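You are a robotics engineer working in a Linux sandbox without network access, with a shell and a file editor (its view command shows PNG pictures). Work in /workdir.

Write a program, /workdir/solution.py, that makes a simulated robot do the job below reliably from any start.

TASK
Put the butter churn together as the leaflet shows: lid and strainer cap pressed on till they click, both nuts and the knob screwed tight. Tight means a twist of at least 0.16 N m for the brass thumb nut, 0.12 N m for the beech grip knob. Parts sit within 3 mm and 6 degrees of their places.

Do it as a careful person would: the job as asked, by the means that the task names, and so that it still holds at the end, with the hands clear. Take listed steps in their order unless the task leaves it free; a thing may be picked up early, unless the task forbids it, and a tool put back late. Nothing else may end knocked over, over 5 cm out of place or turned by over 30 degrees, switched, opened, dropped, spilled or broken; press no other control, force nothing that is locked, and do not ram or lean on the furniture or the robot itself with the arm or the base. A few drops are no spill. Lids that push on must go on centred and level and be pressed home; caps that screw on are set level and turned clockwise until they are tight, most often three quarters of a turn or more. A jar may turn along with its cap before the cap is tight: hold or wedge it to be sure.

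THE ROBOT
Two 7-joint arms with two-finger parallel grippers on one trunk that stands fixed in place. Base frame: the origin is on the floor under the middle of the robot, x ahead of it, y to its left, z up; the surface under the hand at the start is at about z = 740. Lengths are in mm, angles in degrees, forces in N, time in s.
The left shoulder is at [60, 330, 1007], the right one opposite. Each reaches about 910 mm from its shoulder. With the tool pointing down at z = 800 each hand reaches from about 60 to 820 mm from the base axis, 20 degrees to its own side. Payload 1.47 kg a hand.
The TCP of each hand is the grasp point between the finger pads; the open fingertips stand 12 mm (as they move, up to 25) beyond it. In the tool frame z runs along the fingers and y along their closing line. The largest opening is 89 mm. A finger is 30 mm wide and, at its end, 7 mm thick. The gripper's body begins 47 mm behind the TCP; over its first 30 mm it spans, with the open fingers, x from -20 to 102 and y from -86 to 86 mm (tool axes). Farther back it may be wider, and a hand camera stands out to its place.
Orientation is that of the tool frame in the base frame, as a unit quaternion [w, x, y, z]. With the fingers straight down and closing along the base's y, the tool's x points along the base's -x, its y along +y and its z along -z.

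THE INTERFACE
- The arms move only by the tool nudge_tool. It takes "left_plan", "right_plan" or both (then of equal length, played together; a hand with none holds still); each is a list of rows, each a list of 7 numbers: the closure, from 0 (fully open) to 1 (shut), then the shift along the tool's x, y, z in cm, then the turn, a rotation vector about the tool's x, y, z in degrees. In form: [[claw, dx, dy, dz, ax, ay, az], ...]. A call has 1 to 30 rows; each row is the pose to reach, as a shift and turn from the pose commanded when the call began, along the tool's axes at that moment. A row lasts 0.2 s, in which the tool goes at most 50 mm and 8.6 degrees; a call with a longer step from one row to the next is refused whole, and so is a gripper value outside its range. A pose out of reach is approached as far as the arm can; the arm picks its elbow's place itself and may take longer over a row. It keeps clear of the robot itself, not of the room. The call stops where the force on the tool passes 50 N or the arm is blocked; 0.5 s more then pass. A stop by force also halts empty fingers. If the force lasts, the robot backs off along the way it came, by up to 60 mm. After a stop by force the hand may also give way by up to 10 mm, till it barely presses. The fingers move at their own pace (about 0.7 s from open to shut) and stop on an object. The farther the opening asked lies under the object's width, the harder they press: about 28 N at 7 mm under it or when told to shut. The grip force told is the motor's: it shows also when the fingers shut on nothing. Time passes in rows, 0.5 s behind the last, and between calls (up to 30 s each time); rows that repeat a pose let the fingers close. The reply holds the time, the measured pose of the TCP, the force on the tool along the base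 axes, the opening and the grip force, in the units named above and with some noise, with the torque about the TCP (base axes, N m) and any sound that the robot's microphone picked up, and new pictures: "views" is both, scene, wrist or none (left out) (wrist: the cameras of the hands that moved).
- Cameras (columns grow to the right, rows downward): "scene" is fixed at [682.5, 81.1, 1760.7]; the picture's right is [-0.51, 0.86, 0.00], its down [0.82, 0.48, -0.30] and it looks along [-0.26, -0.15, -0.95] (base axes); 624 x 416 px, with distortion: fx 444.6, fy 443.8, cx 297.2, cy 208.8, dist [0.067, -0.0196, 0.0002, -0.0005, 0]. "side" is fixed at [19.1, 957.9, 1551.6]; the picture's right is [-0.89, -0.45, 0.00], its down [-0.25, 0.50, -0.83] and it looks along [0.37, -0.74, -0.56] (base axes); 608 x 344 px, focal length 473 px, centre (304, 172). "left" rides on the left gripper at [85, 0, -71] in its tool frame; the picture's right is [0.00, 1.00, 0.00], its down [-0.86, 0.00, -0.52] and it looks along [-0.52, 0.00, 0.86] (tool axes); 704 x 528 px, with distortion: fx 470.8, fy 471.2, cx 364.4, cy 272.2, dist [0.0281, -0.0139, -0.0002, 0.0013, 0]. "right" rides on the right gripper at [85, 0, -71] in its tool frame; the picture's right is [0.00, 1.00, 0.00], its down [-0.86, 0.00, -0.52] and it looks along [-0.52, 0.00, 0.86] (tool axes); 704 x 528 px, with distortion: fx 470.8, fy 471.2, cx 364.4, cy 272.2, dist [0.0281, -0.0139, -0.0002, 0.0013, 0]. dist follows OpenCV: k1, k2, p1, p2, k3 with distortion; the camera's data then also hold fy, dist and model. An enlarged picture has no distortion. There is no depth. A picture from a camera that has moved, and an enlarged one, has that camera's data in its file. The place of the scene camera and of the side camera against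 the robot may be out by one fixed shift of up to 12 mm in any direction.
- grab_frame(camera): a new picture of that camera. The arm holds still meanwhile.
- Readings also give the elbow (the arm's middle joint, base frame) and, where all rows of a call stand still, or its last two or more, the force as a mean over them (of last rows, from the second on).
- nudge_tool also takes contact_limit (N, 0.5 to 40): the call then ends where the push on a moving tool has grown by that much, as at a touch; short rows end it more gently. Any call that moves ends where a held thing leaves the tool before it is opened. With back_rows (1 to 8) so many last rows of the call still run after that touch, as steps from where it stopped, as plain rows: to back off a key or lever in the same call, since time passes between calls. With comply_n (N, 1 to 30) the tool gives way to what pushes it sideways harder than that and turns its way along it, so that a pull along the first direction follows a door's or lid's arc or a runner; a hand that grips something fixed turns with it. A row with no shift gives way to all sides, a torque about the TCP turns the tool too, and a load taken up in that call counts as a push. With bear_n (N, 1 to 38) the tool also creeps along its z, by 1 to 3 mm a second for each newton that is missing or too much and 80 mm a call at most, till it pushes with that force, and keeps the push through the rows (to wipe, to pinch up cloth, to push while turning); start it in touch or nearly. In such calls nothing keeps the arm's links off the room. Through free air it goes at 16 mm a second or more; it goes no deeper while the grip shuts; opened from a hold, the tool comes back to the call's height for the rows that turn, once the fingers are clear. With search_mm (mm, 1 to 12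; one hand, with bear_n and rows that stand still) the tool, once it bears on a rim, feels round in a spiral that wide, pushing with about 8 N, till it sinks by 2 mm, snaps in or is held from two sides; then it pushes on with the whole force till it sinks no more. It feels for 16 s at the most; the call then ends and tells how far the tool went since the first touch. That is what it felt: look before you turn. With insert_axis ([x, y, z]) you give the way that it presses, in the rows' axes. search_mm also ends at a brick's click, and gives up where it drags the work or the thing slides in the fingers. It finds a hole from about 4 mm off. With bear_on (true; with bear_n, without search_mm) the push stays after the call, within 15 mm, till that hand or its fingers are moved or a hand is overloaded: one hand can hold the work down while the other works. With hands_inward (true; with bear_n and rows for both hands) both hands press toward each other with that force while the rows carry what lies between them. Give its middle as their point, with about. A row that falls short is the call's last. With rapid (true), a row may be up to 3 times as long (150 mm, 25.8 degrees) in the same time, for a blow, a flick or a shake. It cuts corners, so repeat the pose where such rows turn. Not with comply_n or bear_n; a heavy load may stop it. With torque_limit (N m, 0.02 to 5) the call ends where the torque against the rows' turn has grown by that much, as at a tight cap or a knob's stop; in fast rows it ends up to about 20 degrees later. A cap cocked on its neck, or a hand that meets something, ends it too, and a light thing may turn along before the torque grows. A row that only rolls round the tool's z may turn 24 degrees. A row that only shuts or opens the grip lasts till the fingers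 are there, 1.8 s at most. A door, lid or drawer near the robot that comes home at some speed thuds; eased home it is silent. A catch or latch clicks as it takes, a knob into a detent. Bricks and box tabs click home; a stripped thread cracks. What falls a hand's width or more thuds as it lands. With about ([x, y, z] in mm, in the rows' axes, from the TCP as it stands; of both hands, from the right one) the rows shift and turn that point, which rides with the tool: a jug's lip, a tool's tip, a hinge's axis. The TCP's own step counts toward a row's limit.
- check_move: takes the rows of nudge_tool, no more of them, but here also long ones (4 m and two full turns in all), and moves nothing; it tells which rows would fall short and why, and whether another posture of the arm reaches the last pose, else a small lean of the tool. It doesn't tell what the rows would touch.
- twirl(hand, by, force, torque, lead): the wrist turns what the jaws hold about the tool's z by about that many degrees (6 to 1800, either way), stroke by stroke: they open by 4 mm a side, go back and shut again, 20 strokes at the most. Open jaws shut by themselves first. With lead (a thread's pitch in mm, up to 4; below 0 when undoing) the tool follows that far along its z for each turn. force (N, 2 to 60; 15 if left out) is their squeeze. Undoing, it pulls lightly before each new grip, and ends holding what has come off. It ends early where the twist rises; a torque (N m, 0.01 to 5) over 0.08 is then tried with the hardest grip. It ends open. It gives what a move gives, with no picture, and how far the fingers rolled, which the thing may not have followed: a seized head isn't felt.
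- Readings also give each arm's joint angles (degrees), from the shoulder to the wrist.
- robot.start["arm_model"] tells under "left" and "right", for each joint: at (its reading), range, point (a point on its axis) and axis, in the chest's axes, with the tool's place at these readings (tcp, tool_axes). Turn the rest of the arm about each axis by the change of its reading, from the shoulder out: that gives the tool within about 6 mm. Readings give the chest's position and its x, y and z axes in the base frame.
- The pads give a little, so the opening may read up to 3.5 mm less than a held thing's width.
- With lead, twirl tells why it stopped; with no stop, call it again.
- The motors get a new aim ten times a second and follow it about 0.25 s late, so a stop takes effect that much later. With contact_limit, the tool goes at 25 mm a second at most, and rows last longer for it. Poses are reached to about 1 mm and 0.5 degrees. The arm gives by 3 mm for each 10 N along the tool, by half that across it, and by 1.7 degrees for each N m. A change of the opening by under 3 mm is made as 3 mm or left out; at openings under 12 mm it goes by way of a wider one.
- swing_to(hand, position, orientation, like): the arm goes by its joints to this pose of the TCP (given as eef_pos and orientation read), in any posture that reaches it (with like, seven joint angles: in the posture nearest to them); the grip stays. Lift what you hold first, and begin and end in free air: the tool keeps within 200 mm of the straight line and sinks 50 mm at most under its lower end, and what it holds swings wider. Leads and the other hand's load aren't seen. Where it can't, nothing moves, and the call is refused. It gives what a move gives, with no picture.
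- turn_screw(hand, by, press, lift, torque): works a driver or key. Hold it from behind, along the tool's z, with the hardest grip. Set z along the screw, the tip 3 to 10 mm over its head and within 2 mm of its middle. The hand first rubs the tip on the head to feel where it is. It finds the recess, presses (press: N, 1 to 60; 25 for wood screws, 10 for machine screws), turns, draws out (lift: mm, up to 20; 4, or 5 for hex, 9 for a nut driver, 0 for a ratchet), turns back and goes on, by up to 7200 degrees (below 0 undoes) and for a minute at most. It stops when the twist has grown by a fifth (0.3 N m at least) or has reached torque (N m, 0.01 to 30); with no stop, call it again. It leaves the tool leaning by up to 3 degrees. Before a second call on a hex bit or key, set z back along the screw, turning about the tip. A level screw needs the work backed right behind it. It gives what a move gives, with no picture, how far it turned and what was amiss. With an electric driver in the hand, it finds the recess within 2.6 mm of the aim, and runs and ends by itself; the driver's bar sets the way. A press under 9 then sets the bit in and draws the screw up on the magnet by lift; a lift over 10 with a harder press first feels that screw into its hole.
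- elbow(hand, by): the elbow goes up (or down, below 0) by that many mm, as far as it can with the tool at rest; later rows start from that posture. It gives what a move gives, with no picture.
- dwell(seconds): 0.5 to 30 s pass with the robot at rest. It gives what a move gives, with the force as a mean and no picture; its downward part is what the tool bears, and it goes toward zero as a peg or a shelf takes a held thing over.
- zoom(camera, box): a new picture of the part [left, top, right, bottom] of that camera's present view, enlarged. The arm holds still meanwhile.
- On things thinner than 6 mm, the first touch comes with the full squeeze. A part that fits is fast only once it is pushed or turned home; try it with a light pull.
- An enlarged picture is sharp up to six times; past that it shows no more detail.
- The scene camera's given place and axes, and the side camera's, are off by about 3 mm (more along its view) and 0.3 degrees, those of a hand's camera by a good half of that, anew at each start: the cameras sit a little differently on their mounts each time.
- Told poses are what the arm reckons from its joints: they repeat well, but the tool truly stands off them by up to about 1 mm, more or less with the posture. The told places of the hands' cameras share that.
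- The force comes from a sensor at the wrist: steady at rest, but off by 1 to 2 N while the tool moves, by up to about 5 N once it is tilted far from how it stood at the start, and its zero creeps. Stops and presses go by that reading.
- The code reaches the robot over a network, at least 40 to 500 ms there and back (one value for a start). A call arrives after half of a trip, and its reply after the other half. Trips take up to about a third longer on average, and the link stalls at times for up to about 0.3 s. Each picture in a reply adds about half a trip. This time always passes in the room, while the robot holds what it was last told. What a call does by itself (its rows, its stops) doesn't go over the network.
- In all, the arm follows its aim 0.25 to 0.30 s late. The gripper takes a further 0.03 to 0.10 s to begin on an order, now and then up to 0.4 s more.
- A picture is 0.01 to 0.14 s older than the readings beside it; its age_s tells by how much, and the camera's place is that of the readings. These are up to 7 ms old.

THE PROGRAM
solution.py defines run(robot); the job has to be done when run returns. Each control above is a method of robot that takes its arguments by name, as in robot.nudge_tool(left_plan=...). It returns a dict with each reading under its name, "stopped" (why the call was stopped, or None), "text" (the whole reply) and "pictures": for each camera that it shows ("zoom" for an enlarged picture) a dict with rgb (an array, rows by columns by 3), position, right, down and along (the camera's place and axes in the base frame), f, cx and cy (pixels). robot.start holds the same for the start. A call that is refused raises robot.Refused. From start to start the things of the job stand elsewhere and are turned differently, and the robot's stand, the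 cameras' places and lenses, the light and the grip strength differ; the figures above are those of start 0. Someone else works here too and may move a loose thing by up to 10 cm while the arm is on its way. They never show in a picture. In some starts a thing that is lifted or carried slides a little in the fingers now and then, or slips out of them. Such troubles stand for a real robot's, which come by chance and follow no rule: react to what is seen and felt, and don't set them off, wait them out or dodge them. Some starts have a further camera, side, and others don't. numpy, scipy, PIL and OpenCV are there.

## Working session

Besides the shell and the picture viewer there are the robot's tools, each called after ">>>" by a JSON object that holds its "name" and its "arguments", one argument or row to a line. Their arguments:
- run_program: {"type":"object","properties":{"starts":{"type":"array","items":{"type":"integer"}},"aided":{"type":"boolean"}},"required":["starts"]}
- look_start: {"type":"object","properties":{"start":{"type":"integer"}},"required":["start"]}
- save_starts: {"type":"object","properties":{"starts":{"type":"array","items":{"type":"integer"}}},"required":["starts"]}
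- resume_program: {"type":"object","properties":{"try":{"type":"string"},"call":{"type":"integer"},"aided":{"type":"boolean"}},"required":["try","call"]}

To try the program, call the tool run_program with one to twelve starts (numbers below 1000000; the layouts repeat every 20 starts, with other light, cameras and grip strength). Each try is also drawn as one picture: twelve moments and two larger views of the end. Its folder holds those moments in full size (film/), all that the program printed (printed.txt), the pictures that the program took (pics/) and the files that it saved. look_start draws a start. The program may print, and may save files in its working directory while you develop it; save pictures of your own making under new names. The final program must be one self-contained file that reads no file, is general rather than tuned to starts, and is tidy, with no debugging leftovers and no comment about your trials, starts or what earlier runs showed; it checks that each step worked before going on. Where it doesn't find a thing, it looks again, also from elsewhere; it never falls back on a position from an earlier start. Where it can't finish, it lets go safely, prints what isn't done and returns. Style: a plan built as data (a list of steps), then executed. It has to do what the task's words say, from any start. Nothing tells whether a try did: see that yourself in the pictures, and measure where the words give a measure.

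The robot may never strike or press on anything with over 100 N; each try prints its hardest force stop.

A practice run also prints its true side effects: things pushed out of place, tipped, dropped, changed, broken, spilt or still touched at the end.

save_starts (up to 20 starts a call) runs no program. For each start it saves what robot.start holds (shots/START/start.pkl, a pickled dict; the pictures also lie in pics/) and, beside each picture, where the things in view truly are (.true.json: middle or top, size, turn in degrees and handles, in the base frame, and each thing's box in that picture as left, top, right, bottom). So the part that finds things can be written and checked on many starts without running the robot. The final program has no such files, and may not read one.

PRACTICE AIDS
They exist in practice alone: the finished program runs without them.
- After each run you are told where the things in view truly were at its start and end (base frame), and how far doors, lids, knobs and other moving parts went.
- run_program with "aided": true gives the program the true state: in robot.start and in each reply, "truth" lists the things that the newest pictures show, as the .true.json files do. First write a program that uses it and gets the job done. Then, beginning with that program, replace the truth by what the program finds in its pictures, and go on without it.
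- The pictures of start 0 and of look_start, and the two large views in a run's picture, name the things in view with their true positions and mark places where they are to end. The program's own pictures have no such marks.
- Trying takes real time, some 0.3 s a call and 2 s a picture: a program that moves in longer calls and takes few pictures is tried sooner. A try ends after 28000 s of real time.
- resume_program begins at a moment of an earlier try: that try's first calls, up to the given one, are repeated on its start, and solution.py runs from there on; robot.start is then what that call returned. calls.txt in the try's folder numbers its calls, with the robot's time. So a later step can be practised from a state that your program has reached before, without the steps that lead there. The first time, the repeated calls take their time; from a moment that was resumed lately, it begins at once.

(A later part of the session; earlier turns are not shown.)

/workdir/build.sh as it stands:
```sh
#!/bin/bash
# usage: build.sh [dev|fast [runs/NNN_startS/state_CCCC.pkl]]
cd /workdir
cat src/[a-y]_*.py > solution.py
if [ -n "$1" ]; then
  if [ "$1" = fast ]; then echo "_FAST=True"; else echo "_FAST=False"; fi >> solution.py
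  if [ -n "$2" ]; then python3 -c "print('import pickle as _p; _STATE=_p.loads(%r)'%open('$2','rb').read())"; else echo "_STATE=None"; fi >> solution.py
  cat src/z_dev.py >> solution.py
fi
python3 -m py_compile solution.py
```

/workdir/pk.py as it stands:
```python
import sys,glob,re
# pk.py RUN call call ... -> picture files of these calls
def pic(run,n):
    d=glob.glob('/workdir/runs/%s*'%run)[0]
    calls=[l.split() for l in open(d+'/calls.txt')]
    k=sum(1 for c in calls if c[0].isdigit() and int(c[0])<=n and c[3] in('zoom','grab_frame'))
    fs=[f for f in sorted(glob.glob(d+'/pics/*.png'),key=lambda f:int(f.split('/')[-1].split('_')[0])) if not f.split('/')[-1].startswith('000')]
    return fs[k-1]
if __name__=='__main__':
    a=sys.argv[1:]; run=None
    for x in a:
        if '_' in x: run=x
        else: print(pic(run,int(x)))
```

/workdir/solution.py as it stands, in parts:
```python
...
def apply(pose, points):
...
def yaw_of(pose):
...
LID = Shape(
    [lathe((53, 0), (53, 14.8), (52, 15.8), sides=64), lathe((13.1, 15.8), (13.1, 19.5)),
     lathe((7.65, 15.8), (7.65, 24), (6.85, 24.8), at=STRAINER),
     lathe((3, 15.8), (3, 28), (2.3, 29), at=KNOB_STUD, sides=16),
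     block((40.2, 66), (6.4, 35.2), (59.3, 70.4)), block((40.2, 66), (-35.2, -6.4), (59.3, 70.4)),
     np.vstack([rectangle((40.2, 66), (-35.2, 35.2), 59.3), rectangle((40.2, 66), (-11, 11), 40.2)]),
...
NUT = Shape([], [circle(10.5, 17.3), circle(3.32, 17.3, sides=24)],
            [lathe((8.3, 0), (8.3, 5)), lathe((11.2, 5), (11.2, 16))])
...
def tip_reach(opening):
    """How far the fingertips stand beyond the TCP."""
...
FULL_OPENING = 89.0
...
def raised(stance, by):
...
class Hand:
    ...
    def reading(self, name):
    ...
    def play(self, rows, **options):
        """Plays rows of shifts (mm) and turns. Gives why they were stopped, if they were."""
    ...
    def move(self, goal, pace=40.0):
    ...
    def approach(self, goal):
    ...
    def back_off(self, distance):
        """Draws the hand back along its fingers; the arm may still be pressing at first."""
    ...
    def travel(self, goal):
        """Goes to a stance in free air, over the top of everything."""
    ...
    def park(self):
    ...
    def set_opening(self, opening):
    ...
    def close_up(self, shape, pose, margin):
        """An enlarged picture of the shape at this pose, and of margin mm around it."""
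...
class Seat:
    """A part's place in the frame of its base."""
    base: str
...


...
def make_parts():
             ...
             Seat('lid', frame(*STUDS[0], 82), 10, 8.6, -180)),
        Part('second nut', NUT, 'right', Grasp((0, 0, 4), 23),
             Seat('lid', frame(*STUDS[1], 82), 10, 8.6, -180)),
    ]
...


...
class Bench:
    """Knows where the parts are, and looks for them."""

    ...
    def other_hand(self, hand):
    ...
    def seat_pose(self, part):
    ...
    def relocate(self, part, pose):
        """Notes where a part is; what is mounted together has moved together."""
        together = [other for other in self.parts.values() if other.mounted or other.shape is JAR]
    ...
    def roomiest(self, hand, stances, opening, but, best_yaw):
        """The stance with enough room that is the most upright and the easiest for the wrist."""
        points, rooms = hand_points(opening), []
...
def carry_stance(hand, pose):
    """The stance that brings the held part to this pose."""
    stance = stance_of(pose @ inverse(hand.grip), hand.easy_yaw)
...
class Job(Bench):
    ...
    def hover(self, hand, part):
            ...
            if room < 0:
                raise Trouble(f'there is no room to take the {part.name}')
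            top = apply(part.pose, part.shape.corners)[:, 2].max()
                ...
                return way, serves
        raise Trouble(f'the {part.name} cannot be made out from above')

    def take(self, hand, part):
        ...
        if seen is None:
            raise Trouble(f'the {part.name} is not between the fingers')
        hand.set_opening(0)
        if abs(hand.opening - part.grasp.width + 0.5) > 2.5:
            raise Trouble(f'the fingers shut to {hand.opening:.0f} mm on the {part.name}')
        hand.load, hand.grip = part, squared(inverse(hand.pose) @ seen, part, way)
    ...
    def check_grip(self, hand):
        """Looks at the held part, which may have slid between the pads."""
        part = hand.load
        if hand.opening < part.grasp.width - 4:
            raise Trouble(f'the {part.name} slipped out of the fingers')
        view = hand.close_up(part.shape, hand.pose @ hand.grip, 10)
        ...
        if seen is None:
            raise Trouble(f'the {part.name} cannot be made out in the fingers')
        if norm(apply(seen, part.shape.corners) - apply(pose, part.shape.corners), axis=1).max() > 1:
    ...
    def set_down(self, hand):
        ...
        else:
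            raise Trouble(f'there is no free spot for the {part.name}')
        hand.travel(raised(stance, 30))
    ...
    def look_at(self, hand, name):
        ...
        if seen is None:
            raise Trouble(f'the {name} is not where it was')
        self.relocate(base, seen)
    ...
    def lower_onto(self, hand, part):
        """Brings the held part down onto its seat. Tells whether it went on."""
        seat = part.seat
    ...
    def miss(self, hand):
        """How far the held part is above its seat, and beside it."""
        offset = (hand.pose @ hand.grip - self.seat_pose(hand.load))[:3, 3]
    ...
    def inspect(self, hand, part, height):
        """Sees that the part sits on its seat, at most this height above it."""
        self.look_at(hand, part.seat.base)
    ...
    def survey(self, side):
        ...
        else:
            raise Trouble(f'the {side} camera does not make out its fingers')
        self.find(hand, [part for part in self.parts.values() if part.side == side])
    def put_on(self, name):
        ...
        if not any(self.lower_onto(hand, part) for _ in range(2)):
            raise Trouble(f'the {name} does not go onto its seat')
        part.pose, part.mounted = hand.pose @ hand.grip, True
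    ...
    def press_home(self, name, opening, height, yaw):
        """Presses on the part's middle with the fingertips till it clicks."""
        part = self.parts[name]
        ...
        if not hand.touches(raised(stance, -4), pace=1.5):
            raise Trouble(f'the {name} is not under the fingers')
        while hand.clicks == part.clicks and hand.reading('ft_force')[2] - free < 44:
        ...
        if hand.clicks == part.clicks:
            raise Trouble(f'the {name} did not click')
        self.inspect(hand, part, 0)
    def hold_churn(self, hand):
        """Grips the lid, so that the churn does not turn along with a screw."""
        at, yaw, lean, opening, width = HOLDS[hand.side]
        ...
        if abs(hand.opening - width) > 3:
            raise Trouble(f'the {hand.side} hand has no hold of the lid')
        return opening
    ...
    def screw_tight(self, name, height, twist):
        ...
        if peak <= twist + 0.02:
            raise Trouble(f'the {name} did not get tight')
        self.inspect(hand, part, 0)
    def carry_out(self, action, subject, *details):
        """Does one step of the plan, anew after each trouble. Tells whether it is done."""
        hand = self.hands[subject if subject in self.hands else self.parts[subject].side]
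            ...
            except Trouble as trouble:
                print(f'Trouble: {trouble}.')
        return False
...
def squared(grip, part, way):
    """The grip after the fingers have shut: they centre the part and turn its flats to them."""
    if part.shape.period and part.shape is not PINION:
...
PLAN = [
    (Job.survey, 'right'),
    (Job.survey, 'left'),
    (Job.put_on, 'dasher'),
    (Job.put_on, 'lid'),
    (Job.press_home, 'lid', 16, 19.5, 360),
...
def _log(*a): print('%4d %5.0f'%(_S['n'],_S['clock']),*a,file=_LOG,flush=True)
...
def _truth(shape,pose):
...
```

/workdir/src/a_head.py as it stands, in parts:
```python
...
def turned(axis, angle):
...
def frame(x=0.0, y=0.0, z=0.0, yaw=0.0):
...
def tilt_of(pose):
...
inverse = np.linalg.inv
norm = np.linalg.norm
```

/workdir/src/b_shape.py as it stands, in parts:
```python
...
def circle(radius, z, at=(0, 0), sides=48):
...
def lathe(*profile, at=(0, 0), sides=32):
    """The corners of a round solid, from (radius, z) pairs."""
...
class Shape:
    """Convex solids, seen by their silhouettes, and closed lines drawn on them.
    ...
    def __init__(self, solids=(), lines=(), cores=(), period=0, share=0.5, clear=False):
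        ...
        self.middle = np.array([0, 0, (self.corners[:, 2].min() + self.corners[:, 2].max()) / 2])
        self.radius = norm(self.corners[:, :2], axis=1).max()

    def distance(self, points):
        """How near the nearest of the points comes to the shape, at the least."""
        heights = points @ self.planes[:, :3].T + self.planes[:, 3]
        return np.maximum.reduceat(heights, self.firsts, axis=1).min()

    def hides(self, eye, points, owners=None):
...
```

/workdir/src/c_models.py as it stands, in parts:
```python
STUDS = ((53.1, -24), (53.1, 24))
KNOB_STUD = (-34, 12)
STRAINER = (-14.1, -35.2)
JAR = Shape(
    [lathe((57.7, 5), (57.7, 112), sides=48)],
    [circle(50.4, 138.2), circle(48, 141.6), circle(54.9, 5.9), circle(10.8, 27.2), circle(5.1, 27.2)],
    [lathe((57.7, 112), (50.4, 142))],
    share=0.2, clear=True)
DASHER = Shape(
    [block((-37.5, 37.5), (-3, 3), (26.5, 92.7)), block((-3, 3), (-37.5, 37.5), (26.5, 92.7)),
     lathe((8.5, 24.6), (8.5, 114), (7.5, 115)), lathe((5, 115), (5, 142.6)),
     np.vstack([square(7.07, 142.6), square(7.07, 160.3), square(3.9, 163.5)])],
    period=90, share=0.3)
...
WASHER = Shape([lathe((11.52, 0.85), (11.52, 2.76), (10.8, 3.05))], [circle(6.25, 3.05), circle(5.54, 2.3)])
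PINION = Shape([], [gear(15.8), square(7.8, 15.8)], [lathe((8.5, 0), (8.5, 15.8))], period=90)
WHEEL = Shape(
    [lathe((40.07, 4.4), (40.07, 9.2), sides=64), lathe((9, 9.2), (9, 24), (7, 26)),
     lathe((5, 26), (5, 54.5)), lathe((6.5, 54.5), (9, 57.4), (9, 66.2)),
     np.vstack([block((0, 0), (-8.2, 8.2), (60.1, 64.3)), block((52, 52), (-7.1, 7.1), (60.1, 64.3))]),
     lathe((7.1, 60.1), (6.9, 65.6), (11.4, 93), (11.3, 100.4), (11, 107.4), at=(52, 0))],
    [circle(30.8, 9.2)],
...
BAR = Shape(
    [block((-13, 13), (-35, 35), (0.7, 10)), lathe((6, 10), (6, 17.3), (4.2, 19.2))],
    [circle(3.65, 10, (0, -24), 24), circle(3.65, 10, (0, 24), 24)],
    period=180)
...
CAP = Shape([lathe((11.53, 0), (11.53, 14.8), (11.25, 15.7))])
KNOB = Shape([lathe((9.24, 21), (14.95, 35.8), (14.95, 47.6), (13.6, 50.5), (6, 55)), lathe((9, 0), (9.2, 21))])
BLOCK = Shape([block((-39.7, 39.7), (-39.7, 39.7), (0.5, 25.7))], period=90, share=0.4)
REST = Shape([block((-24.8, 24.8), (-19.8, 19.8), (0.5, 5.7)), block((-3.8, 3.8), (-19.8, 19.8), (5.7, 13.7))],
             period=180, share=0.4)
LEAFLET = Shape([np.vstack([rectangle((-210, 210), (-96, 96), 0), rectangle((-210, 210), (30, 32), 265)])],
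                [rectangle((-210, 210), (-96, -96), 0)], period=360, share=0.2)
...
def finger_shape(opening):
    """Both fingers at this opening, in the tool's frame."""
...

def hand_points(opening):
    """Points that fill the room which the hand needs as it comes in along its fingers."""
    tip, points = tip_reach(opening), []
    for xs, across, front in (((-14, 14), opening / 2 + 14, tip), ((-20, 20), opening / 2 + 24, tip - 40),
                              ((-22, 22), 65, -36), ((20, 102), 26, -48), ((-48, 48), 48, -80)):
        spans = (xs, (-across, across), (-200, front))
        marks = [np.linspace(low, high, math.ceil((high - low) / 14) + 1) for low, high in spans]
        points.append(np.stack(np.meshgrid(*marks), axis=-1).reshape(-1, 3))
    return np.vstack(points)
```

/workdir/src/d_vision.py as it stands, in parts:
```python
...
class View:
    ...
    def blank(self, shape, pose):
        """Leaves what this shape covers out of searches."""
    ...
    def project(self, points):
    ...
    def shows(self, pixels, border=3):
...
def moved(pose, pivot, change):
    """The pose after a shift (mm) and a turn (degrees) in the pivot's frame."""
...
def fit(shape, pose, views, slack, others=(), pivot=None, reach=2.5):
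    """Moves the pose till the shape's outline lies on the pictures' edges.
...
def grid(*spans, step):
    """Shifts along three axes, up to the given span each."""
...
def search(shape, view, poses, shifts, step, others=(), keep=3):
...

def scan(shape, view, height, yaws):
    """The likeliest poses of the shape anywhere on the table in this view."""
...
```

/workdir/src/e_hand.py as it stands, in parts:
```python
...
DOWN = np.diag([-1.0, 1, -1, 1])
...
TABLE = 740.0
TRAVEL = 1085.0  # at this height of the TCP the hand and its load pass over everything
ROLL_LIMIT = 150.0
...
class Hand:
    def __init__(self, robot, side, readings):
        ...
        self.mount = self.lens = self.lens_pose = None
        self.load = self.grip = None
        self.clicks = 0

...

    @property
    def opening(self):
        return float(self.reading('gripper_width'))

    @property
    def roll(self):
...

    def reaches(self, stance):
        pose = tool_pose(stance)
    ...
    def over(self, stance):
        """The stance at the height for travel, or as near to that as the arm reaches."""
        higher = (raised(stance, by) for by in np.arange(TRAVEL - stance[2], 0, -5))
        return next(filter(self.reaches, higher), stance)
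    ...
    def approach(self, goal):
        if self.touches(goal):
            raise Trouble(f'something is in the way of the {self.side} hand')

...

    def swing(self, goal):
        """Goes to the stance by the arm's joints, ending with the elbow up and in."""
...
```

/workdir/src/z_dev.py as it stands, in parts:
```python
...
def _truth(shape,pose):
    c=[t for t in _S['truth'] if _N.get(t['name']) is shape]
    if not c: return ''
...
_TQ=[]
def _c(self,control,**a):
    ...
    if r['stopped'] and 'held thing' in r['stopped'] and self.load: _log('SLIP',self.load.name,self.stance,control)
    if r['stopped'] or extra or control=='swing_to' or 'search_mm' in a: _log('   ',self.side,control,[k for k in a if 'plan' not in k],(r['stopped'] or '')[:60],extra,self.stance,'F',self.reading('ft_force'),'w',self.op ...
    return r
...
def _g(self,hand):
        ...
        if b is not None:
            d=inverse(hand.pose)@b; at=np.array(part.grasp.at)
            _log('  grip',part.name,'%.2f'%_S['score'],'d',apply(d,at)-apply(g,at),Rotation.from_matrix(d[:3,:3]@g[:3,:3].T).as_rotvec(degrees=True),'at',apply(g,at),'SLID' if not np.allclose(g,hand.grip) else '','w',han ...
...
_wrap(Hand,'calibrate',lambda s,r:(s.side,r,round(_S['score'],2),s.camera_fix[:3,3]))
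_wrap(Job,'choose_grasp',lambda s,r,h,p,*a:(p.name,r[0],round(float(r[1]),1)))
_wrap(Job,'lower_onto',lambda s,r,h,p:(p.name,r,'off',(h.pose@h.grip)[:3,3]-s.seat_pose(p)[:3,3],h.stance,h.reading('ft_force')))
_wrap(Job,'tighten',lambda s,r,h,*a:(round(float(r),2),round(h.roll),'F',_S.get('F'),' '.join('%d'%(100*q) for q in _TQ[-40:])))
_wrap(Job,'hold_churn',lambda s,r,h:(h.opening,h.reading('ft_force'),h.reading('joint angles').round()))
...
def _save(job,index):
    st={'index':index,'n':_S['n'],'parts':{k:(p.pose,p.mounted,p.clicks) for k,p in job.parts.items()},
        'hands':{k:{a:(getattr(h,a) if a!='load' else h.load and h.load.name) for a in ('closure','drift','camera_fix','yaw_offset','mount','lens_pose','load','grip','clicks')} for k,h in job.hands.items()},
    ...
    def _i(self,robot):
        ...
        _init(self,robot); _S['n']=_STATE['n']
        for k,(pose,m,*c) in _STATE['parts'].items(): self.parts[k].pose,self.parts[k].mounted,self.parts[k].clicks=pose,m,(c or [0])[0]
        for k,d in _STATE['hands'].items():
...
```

```bash
cd /workdir; cat > /tmp/exp21.py <<'E'

def _nutyaw(self,hand,part):
    hand.close_up(part.shape,part.pose,10)
    return _truth(NUT,part.pose)
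def _exp(self,name):
    part=self.parts[name]; hand,width=self.hands[part.side],22.6
    holder=self.other_hand(hand); hand.park(); opening=self.hold_churn(holder)
    stance = np.array([*self.seat_pose(part)[:3, 3], part.seat.yaw, 0])
    hand.closure = 1 - (width + 20) / FULL_OPENING
    hand.travel(raised(stance, 87))
    self.inspect(hand, part, 0)
    base=yaw_of(self.parts['lid'].pose)-90
    hand.closure = 1 - (width + 7) / FULL_OPENING
    for h,dx in ((10.3,0),(7,0),(4,0),(1.5,0),(4,0),(10.3,0)):
        stance[:3] = apply(self.seat_pose(part), (0, 0, h + tip_reach(width))); stance[3]=base+24
        if h==10.3: hand.move(raised(stance, 30), pace=10)
        hand.approach(stance)
        hand.play([[0]*6]*3); free=hand.reading('wrist_torque')[2]
        hand.set_opening(0); q=[]
        for k in range(16):
            hand.play([[0]*5+[3]]*3); q.append(int(100*(hand.reading('wrist_torque')[2]-free)))
        F=hand.reading('gripper_force'); w=hand.opening
        hand.set_opening(width+7)
        _log('H',h,q,F,w,_nutyaw(self,hand,part),_truth(LID,part.pose))
    hand.back_off(50); holder.set_opening(opening); holder.back_off(80)
PLAN[:]=[(_exp,'first nut')]
E
./build.sh dev runs/035_start108/state_0338.pkl; cat /tmp/exp21.py >> solution.py
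```

```text
(no output)
```

>>> {"name": "resume_program", "arguments": {
  "try": "035_start108",
  "call": 338,
  "aided": true
}}

```text
start 108: the program ran to its end; ended at 790 s after 152 calls; force stops 0; side effects: none; picture: runs/039_start108/film.png
truly, at the start (base frame, mm): glass churn jar middle [477.0, 34.0, 811.0], turned -81.0 degrees; beech dasher middle [430.0, 229.0, 828.0], turned -98.0 degrees; brass washer middle [639.0, -344.0, 755.0], turned -65.0 degrees; brass pinion middle [435.0, -122.0, 748.0], turned -71.0 degrees; crank wheel middle [610.0, -169.0, 795.0], turned -59.0 degrees; red bearing bar middle [514.0, -129.0, 749.0], turned -10.0 degrees; red churn lid middle [596.0, 190.0, 786.0], turned -80.0 degrees; brass thumb nut middle [508.0, -265.0, 748.0], turned -73.0 degrees; brass thumb nut middle [483.0, -354.0, 748.0], turned -121.0 degrees; white strainer cap middle [534.0, 296.0, 748.0], turned -78.0 degrees; beech grip knob middle [585.0, 322.0, 768.0], turned -99.0 degrees; dasher block middle [430.0, 229.0, 753.0], turned -118.0 degrees; washer rest middle [639.0, -344.0, 747.0], turned -65.0 degrees
truly, at the end (base frame, mm): glass churn jar middle [476.0, 33.0, 811.0], turned -83.0 degrees; beech dasher middle [476.0, 33.0, 830.0], turned -91.0 degrees; brass pinion middle [476.0, 33.0, 901.0], turned -1.0 degrees; crank wheel middle [475.0, -34.0, 925.0], turned 177.0 degrees; red bearing bar middle [475.0, -20.0, 951.0], turned 89.0 degrees; red churn lid middle [476.0, 28.0, 917.0], turned -91.0 degrees; brass thumb nut middle [451.0, -20.0, 960.0], turned -68.0 degrees; brass thumb nut middle [483.0, -354.0, 748.0], turned -121.0 degrees; white strainer cap middle [534.0, 296.0,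 748.0], turned -78.0 degrees; beech grip knob middle [585.0, 322.0, 768.0], turned -99.0 degrees; dasher block middle [430.0, 229.0, 753.0], turned -118.0 degrees; washer rest middle [639.0, -344.0, 747.0], turned -65.0 degrees
```

```bash
cd /workdir; ./lg 039_start108 300
```

```text
 343 592 sight lid 0.76 [477.2 34. 870.1 -89.7 0.3] TRUE [476. 33.5 870. -90. 0. ]
 346 599 hold_churn (5.6, ([1.3, 0.6, 0.2]), ([16., 4., 1., 130., 61., 51., 64.]))
 349 603 sight lid 0.58 [476.3 33.9 870.2 -90. 0.3] TRUE [476. 33.5 870. -90. 0. ]
 350 603 sight first nut 0.83 [452.5 -19.4 951.4 15.2 0.6] TRUE [453. -20. 952. -63. 0.]
 372 632 H 10.3 [5, 3, 2, 11, 14, 15, 12, 12, 10, 5, 4, 3, 0, 8, 13, 16] 21.8 22.4 TRUE [452. -20. 952. -64. 0.] TRUE [476. 33.5 870. -90. 0. ]
 393 658 H 7 [6, 3, -4, 6, 13, 16, 13, 14, 9, 9, 8, 3, -5, 6, 11, 20] 21.3 22.4 TRUE [452. -20. 952. -65. 0.] TRUE [476. 33.5 870. -90. 0. ]
 414 684 H 4 [7, 5, 0, 6, 11, 17, 12, 12, 11, 10, 8, 2, 3, 5, 15, 18] 22.0 22.4 TRUE [452. -20. 952. -66. 0.] TRUE [476. 33.5 870. -90. 0. ]
 435 712 H 1.5 [5, 2, 5, 9, 10, 20, 15, 17, 12, 11, 10, 6, 4, 6, 10, 14] 21.6 22.4 TRUE [452. -20. 952. -67. 0.] TRUE [476. 33.5 870. -90. 0. ]
 456 738 H 4 [8, 6, 1, 1, 12, 20, 16, 14, 12, 11, 10, 6, 3, 0, 11, 15] 22.5 22.4 TRUE [451. -20. 952. -67. 0.] TRUE [476.1 33.5 870. -91. 0. ]
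 478 767 H 10.3 [10, 5, 3, -3, 8, 13, 18, 15, 10, 10, 8, 7, 4, -3, 5, 11] 21.5 22.4 TRUE [451. -20. 952. -68. 0.] TRUE [476.1 33.5 870. -91. 0. ]
```

```bash
cd /workdir
cat > /tmp/t2.py <<'E'
exec(open('/workdir/vt.py').read())
import re
for run in ('035_start113','035_start108','035_start115','035_start114'):
    lines=open(glob.glob('/workdir/runs/%s*'%run)[0]+'/log.txt').read().split('\n')
    on=False; k=0
    states=sorted(glob.glob('/workdir/runs/%s*/state_*.pkl'%run))
    for l in lines:
        if "STEP put_on ('strainer" in l: on=True
        if not on or 'sight lid' not in l: continue
        n=int(l.split()[0]); nums=[np.array(x.split(),float) for x in re.findall(r'\[([^]]*)\]',l)]
        got,guess,true=nums
        p,cam,st=rview(run,n)
        side='left' if any(c.split()[0]==str(n) for c in []) else None
        best=None
        v,tool=cview(run,n,'left')
        if abs(tool[2,2]+1)>0.1: continue
        k+=1
        if k>8: break
        s0=pickle.load(open([s for s in states if int(s[-8:-4])<n][-1],'rb')); s1=pickle.load(open(states[-1],'rb'))
        others=[(sh,s1['parts'][nm][0]) for nm,sh in (('pinion',PINION),('crank wheel',WHEEL),('bearing bar',BAR))]+[(finger_shape(30),tool)]
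        if k>1: others.append((CAP,s1['parts']['strainer cap'][0]))
        out=[]
        for dy in range(-8,9,2):
            pose,sc=fit(LID,frame(*got[:3],true[3]+dy),[v],(1,1,0.5,0,0,1.5),others,reach=1.2)
            out.append('%5.1f:%.3f'%(yaw_of(pose)-true[3],sc))
        print(run[-3:],n,'got %5.1f'%(got[3]-true[3]),' '.join(out))
E
python3 /tmp/t2.py
```

```text
113 492 got   0.4  -8.3:0.659  -5.9:0.682  -4.0:0.694  -1.2:0.736   0.3:0.799   0.9:0.782   4.0:0.701   6.2:0.685   8.0:0.683
113 500 got   8.0  -8.0:0.775  -5.8:0.807  -4.1:0.815  -2.1:0.814  -0.1:0.843   1.8:0.786   4.2:0.780   6.2:0.742   7.9:0.739
113 522 got   0.2  -8.4:0.521  -5.9:0.512  -4.1:0.513  -2.1:0.544   0.2:0.625   0.5:0.624   4.3:0.501   6.2:0.501   7.9:0.502
113 530 got   0.4  -7.8:0.529  -5.9:0.545  -3.9:0.564  -1.6:0.580   0.3:0.685   0.4:0.681   4.1:0.560   6.2:0.564   8.5:0.586
113 550 got  -0.5  -8.0:0.785  -6.0:0.768  -4.0:0.772  -1.3:0.817  -0.3:0.809   1.8:0.766   4.0:0.735   6.3:0.714   8.4:0.730
113 567 got   3.5  -8.2:0.694  -6.3:0.695  -3.8:0.711  -2.1:0.721  -0.5:0.760   2.8:0.717   3.9:0.733   6.2:0.677   8.7:0.673
113 576 got   1.4  -7.9:0.683  -6.6:0.701  -3.6:0.691  -1.8:0.668  -0.0:0.679   1.6:0.665   4.1:0.668   6.6:0.653   8.3:0.639
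113 591 got  -9.0  -8.3:0.670  -5.3:0.680  -3.9:0.671  -2.2:0.673  -0.3:0.676   2.6:0.696   3.8:0.671   6.2:0.694   8.1:0.699
108 474 got   0.0  -8.0:0.668  -6.0:0.695  -4.1:0.703  -1.3:0.777  -0.2:0.815   0.6:0.789   4.0:0.704   6.0:0.694   7.9:0.713
108 482 got  -0.7  -8.0:0.796  -5.9:0.809  -4.2:0.807  -1.3:0.869  -0.4:0.896   2.1:0.813   4.0:0.827   5.9:0.816   7.9:0.763
108 497 got  -0.6  -8.0:0.800  -6.0:0.819  -4.0:0.799  -1.6:0.831  -0.3:0.848   1.7:0.786   4.2:0.756   6.1:0.751   8.4:0.750
108 514 got  -0.2  -8.0:0.676  -6.1:0.667  -3.6:0.691  -1.8:0.673   0.0:0.736   0.9:0.689   3.2:0.687   6.4:0.678   7.7:0.649
108 523 got   1.4  -7.7:0.698  -6.1:0.687  -4.3:0.685  -1.4:0.673   0.3:0.668   1.7:0.671   3.4:0.699   5.8:0.670   8.0:0.677
108 538 got   1.8  -7.7:0.692  -5.8:0.697  -4.4:0.683  -2.7:0.690   0.4:0.705   1.8:0.697   3.5:0.704   6.7:0.698   8.0:0.687
108 592 got  -5.4  -8.5:0.697  -5.8:0.664  -4.4:0.665  -2.8:0.679   0.3:0.671   1.7:0.699   3.5:0.690   6.2:0.658   8.1:0.671
108 615 got  -8.4  -8.8:0.716  -5.9:0.688  -4.4:0.679  -1.8:0.673   0.3:0.683   1.6:0.704   3.4:0.712   6.0:0.691   8.0:0.685
115 419 got   0.2  -8.1:0.657  -5.9:0.670  -4.0:0.703  -1.1:0.760   0.2:0.801   0.7:0.797   4.1:0.708   6.0:0.688   8.1:0.682
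115 427 got   0.1  -8.0:0.834  -5.9:0.798  -4.1:0.799  -1.8:0.801   0.0:0.847   1.2:0.819   4.1:0.798   6.1:0.775   8.1:0.770
115 442 got  -7.3  -7.9:0.751  -6.0:0.731  -4.1:0.733  -1.3:0.749   0.2:0.764   1.5:0.756   4.2:0.711   5.8:0.711   8.2:0.688
115 457 got   0.3  -8.2:0.758  -5.8:0.742  -3.9:0.717  -1.9:0.720   0.1:0.769   1.6:0.749   3.9:0.723   6.3:0.714   8.0:0.724
115 474 got  -6.8  -7.7:0.660  -6.4:0.652  -4.1:0.648  -1.2:0.629  -0.2:0.652   2.3:0.628   4.1:0.620   5.7:0.638   7.4:0.625
115 483 got  -6.5  -8.5:0.660  -5.3:0.673  -4.2:0.644  -2.2:0.648  -0.2:0.632   1.3:0.649   4.8:0.662   6.4:0.656   7.9:0.622
115 507 got   1.3  -8.9:0.708  -5.6:0.714  -4.1:0.676  -2.3:0.681  -0.5:0.747   1.1:0.747   4.4:0.724   6.1:0.698   8.0:0.699
115 515 got   1.1  -8.6:0.746  -6.4:0.706  -3.9:0.704  -1.0:0.669  -0.3:0.685   2.0:0.673   4.3:0.660   5.8:0.686   7.5:0.656
114 602 got   0.1  -8.1:0.654  -5.8:0.684  -4.2:0.691  -0.4:0.792   0.1:0.790   0.4:0.790   4.2:0.677   5.7:0.690   8.1:0.683
114 610 got   0.4  -8.0:0.795  -5.9:0.827  -4.0:0.831  -1.9:0.832   0.1:0.874   1.5:0.818   4.1:0.780   5.8:0.806   7.9:0.768
114 629 got   7.2  -8.1:0.783  -6.0:0.797  -4.1:0.778  -1.9:0.792   0.2:0.797   1.3:0.776   4.2:0.707   6.2:0.728   7.6:0.726
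114 645 got  -0.3  -7.9:0.789  -6.0:0.769  -4.1:0.774  -1.7:0.796   0.1:0.778   1.9:0.750   4.3:0.730   6.0:0.729   8.2:0.772
114 685 got   0.3  -8.4:0.702  -5.8:0.680  -4.2:0.688  -2.3:0.677   0.4:0.714   2.2:0.676   4.1:0.650   5.7:0.689   7.5:0.665
114 693 got  -6.5  -7.9:0.729  -6.3:0.705  -3.9:0.720  -1.9:0.692  -0.3:0.706   2.6:0.709   2.9:0.684   5.7:0.699   7.6:0.706
```

```bash
cd /workdir; rm -rf src_v1; cp -r src src_v1; python3 - <<'E'
def sub(path, old, new):
    s=open(path).read(); assert s.count(old)==1,(path,old,s.count(old)); open(path,'w').write(s.replace(old,new))
c='src/c_models.py'
sub(c,'''BLOCK = Shape(''','''LYING_PINION = Shape([lathe((12.2, 0), (12.2, 15.8))])
LYING_NUT = Shape([lathe((8.3, 0), (8.3, 5)), lathe((10.5, 5), (11.3, 6), (11.3, 16.3), (10.5, 17.3))])
UPTURNED_NUT = Shape([], [circle(7.8, -0.2), circle(3.9, -0.2, sides=24), circle(10.6, 4.8)], NUT.pieces)
UPTURNED_CAP = Shape(CAP.pieces, [circle(8.3, -0.2)])
BLOCK = Shape(''')
s=open(c).read()
s=s[:s.index('def hand_points')]+'''def hand_points(opening):
    """Points that fill the room which the hand needs as it comes in along its fingers."""
    tip, points = tip_reach(opening), []
    for xs, across, zs, step in (((-14, 14), opening / 2 + 12, (tip - 40, tip), 6),
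                                 ((-20, 20), opening / 2 + 24, (-36, tip - 40), 10), ((-22, 22), 65, (-200, -36), 14),
                                 ((20, 102), 26, (-200, -48), 14), ((-48, 48), 48, (-200, -80), 14)):
        marks = [np.linspace(low, high, math.ceil((high - low) / step) + 1) for low, high in (xs, (-across, across), zs)]
        points.append(np.stack(np.meshgrid(*marks), axis=-1).reshape(-1, 3))
    return np.vstack(points)
'''
open(c,'w').write(s)

b='src/b_shape.py'
sub(b,'''    def distance(self, points):
        """How near the nearest of the points comes to the shape, at the least."""
        heights = points @ self.planes[:, :3].T + self.planes[:, 3]
        return np.maximum.reduceat(heights, self.firsts, axis=1).min()
''','''    def distance(self, pose, points, floor=-math.inf):
        """How near the nearest of the points comes, at the least, to the pieces that rise over the floor."""
        heights = apply(inverse(pose), points) @ self.planes[:, :3].T + self.planes[:, 3]
        rising = [apply(pose, corners)[:, 2].max() > floor for corners in self.pieces]
        return np.maximum.reduceat(heights, self.firsts, axis=1)[:, rising].min(initial=math.inf)

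    def radius(self, pose):
        """How far the shape spreads from the plumb line through its middle."""
        return norm(((self.corners - self.middle) @ pose[:2, :3].T), axis=1).max()

    def period_at(self, pose):
        """After which turn about the plumb line the shape looks the same."""
        return self.period if abs(pose[2, 2]) > 0.97 else 360
''')
sub(b,"        self.radius = norm(self.corners[:, :2], axis=1).max()\n","")

d='src/d_vision.py'
s=open(d).read()
s=s[:s.index('def scan(')]+'''def scan(shape, view, poses, spans, keep):
    """The likeliest of these poses, shifted by up to the spans (mm, level) and 45 mm more."""
    step = float(np.clip(shape.radius(poses[0]) / 10, 2, 5))
    half = step * round(45 / step)
    cells = grid(*spans, 0, step=2 * half)
    cells = cells[view.shows(view.project(cells + apply(poses[0], shape.middle)), -1.3 * half)]
    poses = [frame(*cell) @ pose for cell in cells for pose in poses]
    return search(shape, view, poses, grid(half, half, 0, step=step), step, keep=keep) if poses else []


def recognise(shape, views, guess, spans, turn, slack, others):
    """Seeks the shape within these spans (mm) and this turn about the plumb line of the guess.

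    Gives the fits that were found. From some sides little shows how a thing is turned, so
    where only a small turn is expected, a fit without one counts for more.
    """
    def refined(pose, reach):
        return fit(shape, pose, views, slack, others, frame(*apply(pose, shape.middle)), reach)

    radius, pivot = shape.radius(guess), frame(*apply(guess, shape.middle))
    step = float(np.clip(radius / 25, 0.6, 4))
    turn = min(turn, shape.period_at(guess) / 2)
    yaws = np.linspace(-turn, turn, 2 * math.ceil(math.radians(turn) * radius / (2 * step)) + 1)
    poses = [moved(guess, pivot, (0, 0, 0, 0, 0, yaw)) for yaw in yaws]
    fits = [refined(pose, 2 * step) for pose in search(shape, views[0], poses, grid(*spans, step=step), step, others)]
    if fits and 0 < turn < 10:
        best = max(fits, key=lambda found: found[1])[0]
        pose, score = refined(frame(*(best - guess)[:3, 3]) @ guess, 1.2)
        fits.append((pose, score + 0.05))
    return fits


def best_fit(shape, fits):
    pose, score = max(fits, key=lambda found: found[1], default=(None, 0))
    return pose if score > shape.share else None
'''
open(d,'w').write(s)

e='src/e_hand.py'
sub(e,"TRAVEL = 1085.0  # at this height of the TCP the hand and its load pass over everything","TRAVEL = 1085.0  # at this height of the TCP the hand and any load pass over everything")
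sub(e,"        self.load = self.grip = None\n        self.clicks = 0","        self.load = self.grasp = self.grip = None\n        self.carry_height = TRAVEL\n        self.clicks = 0")
sub(e,"        higher = (raised(stance, by) for by in np.arange(TRAVEL - stance[2], 0, -5))","        height = self.carry_height if self.load else TRAVEL\n        higher = (raised(stance, by) for by in np.arange(height - stance[2], 0, -5))")
sub(e,'''        if self.touches(goal):
            raise''','''        if self.touches(goal) and norm((self.stance - goal)[:3]) > 4:
            raise''')
sub(e,"        self.load = self.grip = None\n        self.set_opening","        self.load = None\n        self.set_opening")
sub(e,'''    def reaches(self''','''    @property
    def lost_load(self):
        return self.load is not None and self.opening < self.grasp.width - 4

    def reaches(self''')
sub(e,'''    def swing(self, goal)''','''    def look_out(self, lookout):
        self.travel(np.array(lookout) * (1, self.outward, 1, self.outward, 1))

    def swing(self, goal)''')
E
cat > src/f_parts.py <<'E'

# ---------------------------------------------------------------- the parts

AROUND, HALVES = tuple(range(0, 360, 30)), (90, 270)


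@dataclass(frozen=True)
class Grasp:
    """Where the fingertips end on a part that lies at the origin, and how the hand may stand."""
    at: tuple
    width: float
    yaws: tuple = AROUND
    leans: tuple = (0, 15, -15, 25, -25)
    ahead: float = 0  # how far the middle of the pads lies beside that point
    mounts: bool = True  # if not, the part is laid down again to be taken anew
    turn: float = 0  # by so much it is then turned upright

    @property
    def opening(self):
        return self.width + 11


@dataclass(frozen=True)
class Posture:
    """A way for a part to lie on a level top: its looks, its grasps (the best first), its tilt."""
    shape: Shape
    grasps: tuple = ()
    tilt: float = 0
    bonus: float = 0  # for an outline that holds all of another posture's outline

    @property
    def pose(self):
        tilted = turned('y', self.tilt)
        low = apply(tilted, self.shape.corners)[:, 2].min() if self.tilt else 0
        return frame(-apply(tilted, self.shape.middle)[0], 0, -low) @ tilted


@dataclass(frozen=True)
class Seat:
    """A part's place in the frame of its base."""
    base: str
    pose: np.ndarray
    entry: float  # from this height above the seat on it may touch
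    loose: float  # from this height on it is guided and may be let go
    yaw: float  # how the hand best stands
    peek: tuple = (0, 0, 45)  # the shift of the hand from which its camera sees the base


class Part:
    def __init__(self, name, side, postures, seat=None, stand=None):
        """The first posture is the upright one. stand names what it comes on, and how high."""
        self.name, self.side, self.postures, self.seat, self.stand = name, side, postures, seat, stand
        self.posture, self.pose, self.view = postures[0], None, None
        self.mounted = self.fallen = False
        self.clicks = 0  # how many clicks had been heard when it was picked up

    @property
    def shape(self):
        return self.posture.shape

    @property
    def place(self):
        """The level frame on which it lies."""
        return self.pose @ inverse(self.posture.pose)

    def lose(self):
        self.posture, self.pose, self.mounted, self.fallen = self.postures[0], None, False, True


def upright(shape, height, width, *first, **ways):
    """In tight spots a small part is taken with the pads' edges."""
    return Posture(shape, (*first, *(Grasp((0, 0, height), width, ahead=ahead, **ways) for ahead in (0, 8, -8))))


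def lying(shape, width, length, tilt=90, along=0):
    """A part that has fallen on its side, with its top toward x."""
    at = (along, 0, 1.7)
    return Posture(shape, (Grasp(at, width, (180,), (-25,), mounts=False, turn=80),
                           Grasp(at, width, (0, 180), mounts=False),
                           Grasp((0, 0, 2), length, HALVES, mounts=False)), tilt)


def upturned(shape, width, bonus):
    at = (0, 0, 1.7)
    return Posture(shape, (Grasp(at, width, AROUND, (-20,), 5, mounts=False, turn=77),
                           Grasp(at, width, mounts=False)), 180, bonus)


def make_parts():
    crank = (28.5, 0, 56), 16
    nut = [upright(NUT, 4, 23), upturned(UPTURNED_NUT, 23, 0), lying(LYING_NUT, 23, 17)]
    parts = [
        Part('jar', 'left', [Posture(JAR)]),
        Part('block', 'left', [Posture(BLOCK)]),
        Part('dasher', 'left', [Posture(DASHER, (Grasp((0, 0, 145), 7, (0, 90, 180, 270), (0,)),))],
             Seat('jar', frame(0, 0, 8), 20, 3, 180, (0, 0, 135)), ('block', 6)),
        Part('lid', 'left', [Posture(LID, (Grasp((53.1, 0, 52), 26, HALVES, (0,)),))],
             Seat('jar', frame(0, 0, 130, -90), 43, 4, 180, (0, 120, 40))),
        Part('knob', 'left', [upright(KNOB, 31, 30), lying(KNOB, 30, 55, 80, 12)],
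             Seat('lid', frame(*KNOB_STUD, 16), 13, 9, 270)),
        Part('strainer cap', 'left', [upright(CAP, 6, 23), upturned(UPTURNED_CAP, 23, 0.2), lying(CAP, 23, 17)],
             Seat('lid', frame(*STRAINER, 17), 8, 3.5, 270)),
        Part('leaflet', 'right', [Posture(LEAFLET)]),
        Part('crank wheel', 'right',
             [Posture(WHEEL, (Grasp(*crank, (0,), (0,)), Grasp(*crank, (180,), (0,), mounts=False)))],
             Seat('lid', frame(13, 0, 67) @ turned('y', 90), 12, 6, -90, (55, 0, 50))),
        Part('bearing bar', 'right', [upright(BAR, 4.5, 26, yaws=HALVES)],
             Seat('lid', frame(53.1, 0, 72), 20, 3, -180)),
        Part('rest', 'right', [Posture(REST)]),
        Part('washer', 'right',
             [upright(WASHER, -2.5, 23, Grasp((0, 0, -2.5), 23, (70, 90, 110, 250, 270, 290), (0,)), leans=(0,))],
             Seat('lid', frame(0, 0, 19.5), 23, 8, -90), ('rest', 14)),
        Part('pinion', 'right', [upright(PINION, 4, 24), lying(LYING_PINION, 24, 16)],
             Seat('lid', frame(0, 0, 22.6), 20, 3, -90)),
        Part('first nut', 'right', nut, Seat('lid', frame(*STUDS[0], 82), 10, 8.6, -180)),
        Part('second nut', 'right', nut, Seat('lid', frame(*STUDS[1], 82), 10, 8.6, -180)),
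    ]
    return {part.name: part for part in parts}


# Stances of the left hand from which the table is searched; the right hand's are mirrored.
LOOKOUTS = [(390, 190, 1130, 0, 0), (600, 200, 1130, 180, 0), (520, 300, 1130, 90, 0),
            (330, 340, 1130, 30, 0), (420, 20, 1130, 0, 0), (480, 60, 1130, 270, 0)]
# Level tops, other than the table, on which a falling part may land, and their heights.
TOPS = {'lid': 16, 'block': 26, 'rest': 6}
ON_TABLE = (3, 3, 0.5, 0, 0, 6)
SURE_ROOM, LEAST_ROOM = 18.0, 5.0


class Bench:
    """Knows where the parts are, and looks for them."""

    def __init__(self, robot):
        readings = dict(robot.start)
        self.hands = {side: Hand(robot, side, readings) for side in ('left', 'right')}
        self.parts = make_parts()

    def other_hand(self, hand):
        return self.hands['right' if hand.side == 'left' else 'left']

    def others(self, *but):
        held = [hand.load for hand in self.hands.values()]
        return [(part.shape, part.pose) for part in self.parts.values()
                if part.pose is not None and part not in (*but, *held)]

    def seat_pose(self, part):
        pose = self.parts[part.seat.base].pose @ part.seat.pose
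        if part.shape is PINION:
            pose = frame(*pose[:3, 3], yaw_of(self.parts['dasher'].pose))
        return pose

    def sits(self, part, height, aside):
        """Whether the part is on its seat, about this height above it and this far beside it at most."""
        seat = self.seat_pose(part)
        offset = (part.pose - seat)[:3, 3]
        return norm(offset[:2]) < aside and -5 < offset[2] < height + 2.5 and tilt_of(inverse(seat) @ part.pose) < 6

    def relocate(self, part, pose):
        """Notes where a part is; what is mounted together has moved together."""
        together = [other for other in self.parts.values() if other.mounted or other.shape is JAR]
        if part in together and part.shape in (JAR, LID) and part.pose is not None:
            change = pose @ inverse(part.pose)
            for other in together:
                other.pose = change @ other.pose
        part.pose = pose

    # Looking closely

    def sight(self, hand, part, guess, spans=(6, 6, 0), turn=8, slack=ON_TABLE, earlier=()):
        """Looks at where the part should be. Gives its pose, or None."""
        part.view = hand.close_up(part.shape, guess, max(spans) + 4)
        return best_fit(part.shape, recognise(part.shape, [part.view, *earlier], guess, spans, turn, slack,
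                                              self.others(part) + hand.in_the_way()))

    def sight_on_seat(self, hand, part, height):
        """Looks for the part up to this height above its seat. Gives its pose, or None."""
        seat = self.seat_pose(part)
        guess = (seat if part.pose is None else part.pose).copy()
        guess[:3, 3] = seat[:3, 3] + (0, 0, height / 2)
        turn = 0 if part.shape is WHEEL else 180 if part.pose is None else 6
        return self.sight(hand, part, guess, (0, 0, height / 2 + 5), turn, (0.6, 0.6, 2, 1, 1, 2))

    def identify(self, hand, part, place, earlier=()):
        """Sees whether the part lies near this place, however it is turned. Notes where and how."""
        view = hand.close_up(part.shape, place @ part.posture.pose, 28 if part.fallen else 14)
        others, turn = self.others(part) + hand.in_the_way(), 6 if part.shape is LEAFLET else 180
        found = [(score + posture.bonus, posture, pose)
                 for posture in (part.postures if part.fallen else [part.posture])
                 for pose, score in recognise(posture.shape, [view, *earlier], place @ posture.pose,
                                              (10, 10, 0), turn, ON_TABLE, others)
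                 if score > posture.shape.share]
        if found:
            _, part.posture, pose = max(found, key=lambda entry: entry[0])
            part.view = view
            self.relocate(part, pose)
        return bool(found)

    # Searching

    def likely_places(self, part, view, middle, spans, keep):
        """Places on the level around this middle where the view shows something like the part."""
        for posture in part.postures if part.fallen else [part.posture]:
            shape = NUT if posture.shape is PINION else posture.shape
            period = shape.period_at(posture.pose)
            yaws = np.arange(-120, -59, 4) if shape is LEAFLET else np.unique(np.arange(12) * period / 12)
            for pose in scan(shape, view, [frame(*middle, yaw) @ posture.pose for yaw in yaws], spans, keep):
                yield pose @ inverse(posture.pose)

    def places(self, part, view):
        """Where a part may be: where it was, on its stand, on top of something, or on the table."""
        def free(place, *but):
            middle = apply(place @ part.posture.pose, [part.shape.middle])
            return part.mounted or all(shape.distance(pose, middle) > 4 for shape, pose in self.others(part, *but))

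        if part.pose is not None:
            yield part.place
        if part.stand and self.parts[part.stand[0]].pose is not None:
            yield self.parts[part.stand[0]].pose @ frame(z=part.stand[1])
        for name, height in TOPS.items():
            top = self.parts[name]
            if part.fallen and top is not part and top.pose is not None:
                for place in self.likely_places(part, view, apply(top.pose, (0, 0, height)), (0, 0), 2):
                    if top.shape.distance(top.pose, apply(place, [(0, 0, -2)])) < 0 and free(place, top):
                        yield place
        height = TABLE + (part.seat.pose[2, 3] if part.mounted else 0)
        yield from filter(free, self.likely_places(part, view, (560, 0, height), (300, 540), 8))

    def spot(self, hand, part, view):
        """Looks for the part from where the hand stands. Tells whether it was found."""
        leaflet = self.parts['leaflet']
        if leaflet.pose is not None:
            view.blank(LEAFLET, leaflet.pose)
        if part.fallen and part.pose is None and part.seat:
            part.pose = self.sight_on_seat(hand, part, part.seat.entry)
            if part.pose is not None:
                return True
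        return any(self.identify(hand, part, place) for place in self.places(part, view))

    def find(self, hand, parts):
        """Searches for the parts from one lookout after the other. Gives those that were not found."""
        for lookout in LOOKOUTS:
            if parts:
                hand.look_out(lookout)
                view = hand.overview()
                for shape, pose in hand.in_the_way():
                    view.blank(shape, pose)
                parts = [part for part in parts if not self.spot(hand, part, view)]
        return parts

    def take_stock(self, hand):
        """Looks again for the churn and for the loose things on this hand's side."""
        churn = self.parts['lid' if self.parts['lid'].mounted else 'jar']
        loose = [part for part in self.parts.values() if part.side == hand.side and not part.mounted
                 and part is not hand.load and part.shape not in (JAR, LEAFLET)]
        missing = self.find(hand, [churn, *sorted(loose, key=lambda part: part.pose is None)])
        if churn in missing:
            raise Trouble(f'the {churn.name} is not found')
        for part in loose:
            if part in missing:
                part.lose()
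            elif part.fallen and part.seat:
                part.mounted = self.sits(part, part.seat.loose, 8)

    # Room for the hand

    def room(self, points, floor=-math.inf, *but):
        """How far these points stay from what rises over the floor."""
        middle = points.mean(axis=0)
        reach = norm(points - middle, axis=1).max() + SURE_ROOM
        return min([SURE_ROOM] + [shape.distance(pose, points, floor) for shape, pose in self.others(*but)
                                  if norm(pose[:2, 3] - middle[:2]) < reach + norm(shape.corners, axis=1).max()])

    def roomiest(self, hand, stances, opening, best_yaw, floor=-math.inf, *but):
        """The stance with enough room that is the most upright and the easiest for the wrist."""
        points, rooms = hand_points(opening), []
        stances = [stance for stance in stances if hand.reaches(raised(stance, 100))]
        stances.sort(key=lambda stance: abs(stance[3] - best_yaw) + 30 * abs(stance[4]))
        for stance in stances:
            rooms.append(self.room(apply(tool_pose(stance), points), floor, *but))
            if rooms[-1] == SURE_ROOM:
                break
        if not rooms:
            return None, -math.inf
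        first = next(index for index, room in enumerate(rooms) if room >= max(rooms) - 0.2 * abs(max(rooms)))
        return stances[first], rooms[first]
E
cat > src/g_job.py <<'E'

# ---------------------------------------------------------------- the job


def grasp_stance(hand, place, grasp, yaw, lean):
    """The stance for a grasp of a part on this place; a leaning pad keeps its low corner up."""
    lift = 14 * abs(math.sin(math.radians(lean))) * (grasp.at[2] < 10)
    tips = place @ frame(*grasp.at) @ frame(0, 0, lift, yaw) @ frame(grasp.ahead) @ turned('y', lean) @ DOWN
    return stance_of(tips @ frame(z=-tip_reach(grasp.width)), hand.easy_yaw)


def carry_stance(hand, pose):
    """The stance that brings the held part to this pose."""
    stance = stance_of(pose @ inverse(hand.grip), hand.easy_yaw)
    stance[:3] += pose[:3, 3] - (tool_pose(stance) @ hand.grip)[:3, 3]
    return stance


def squared(grip, aim, part, grasp):
    """The grip after the fingers have shut: they centre the part and turn its flats to them."""
    if part.shape.period and part.shape is not PINION:
        grip[:3, :3] = aim[:3, :3]
    grip[1, 3] -= apply(grip @ inverse(part.posture.pose), grasp.at)[1]
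    return grip


class Job(Bench):
    # Picking up and laying down

    def choose_grasp(self, hand, part, place):
        """The first of the part's grasps with enough room, else the roomiest: grasp, way, room."""
        choices = []
        for grasp in part.posture.grasps:
            ways = [(yaw, lean) for yaw in grasp.yaws for lean in grasp.leans]
            stances = [grasp_stance(hand, place, grasp, *way) for way in ways]
            best, room = self.roomiest(hand, stances, grasp.opening, hand.easy_yaw, place[2, 3] + 1, part)
            choices.append((grasp, next((way for way, stance in zip(ways, stances) if stance is best), None), room))
            if room > LEAST_ROOM:
                break
        return max(choices, key=lambda choice: choice[2])

    def hover(self, hand, part):
        """Goes above the part and sees it there. Gives the grasp and the way for the hand to stand."""
        for _ in range(4):
            if part.pose is None:
                self.take_stock(hand)
            if part.pose is None:
                raise Trouble(f'the {part.name} is not found')
            posture, place = part.posture, part.place
            grasp, way, room = self.choose_grasp(hand, part, place)
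            if room < 0:
                raise Trouble(f'there is no room to take the {part.name}')
            stance = grasp_stance(hand, place, grasp, *way)
            hand.closure = 1 - (grasp.opening + 19) / FULL_OPENING
            hand.travel(raised(stance, apply(part.pose, part.shape.corners)[:, 2].max() + 70 - stance[2]))
            if not part.fallen:
                part.pose = self.sight(hand, part, part.pose)
            elif not self.identify(hand, part, place, [part.view]):
                part.lose()
            if part.pose is not None and part.posture is posture:
                if abs(yaw_of(inverse(place) @ part.place)) < 15:
                    return grasp, way
        raise Trouble(f'the {part.name} cannot be made out from above')

    def take(self, hand, part):
        grasp, way = self.hover(hand, part)
        hand.closure = 1 - grasp.opening / FULL_OPENING
        stance = grasp_stance(hand, part.place, grasp, *way)
        hand.move(raised(stance, hand.stance[2] - stance[2] - 20), pace=10)
        hand.approach(stance)
        seen = self.sight(hand, part, part.pose, (3, 3, 0), 3, (1, 1, 0.7, 0, 0, 2), [part.view])
        if seen is None:
            raise Trouble(f'the {part.name} is not between the fingers')
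        hand.set_opening(0)
        if abs(hand.opening - grasp.width + 0.5) > 2.5:
            raise Trouble(f'the fingers shut to {hand.opening:.0f} mm on the {part.name}')
        hand.load, hand.grasp, part.clicks = part, grasp, hand.clicks
        hand.grip = squared(inverse(hand.pose) @ seen, inverse(tool_pose(stance)) @ part.pose, part, grasp)
        tallest = max(apply(pose, shape.corners)[:, 2].max() for shape, pose in self.others(self.parts['leaflet']))
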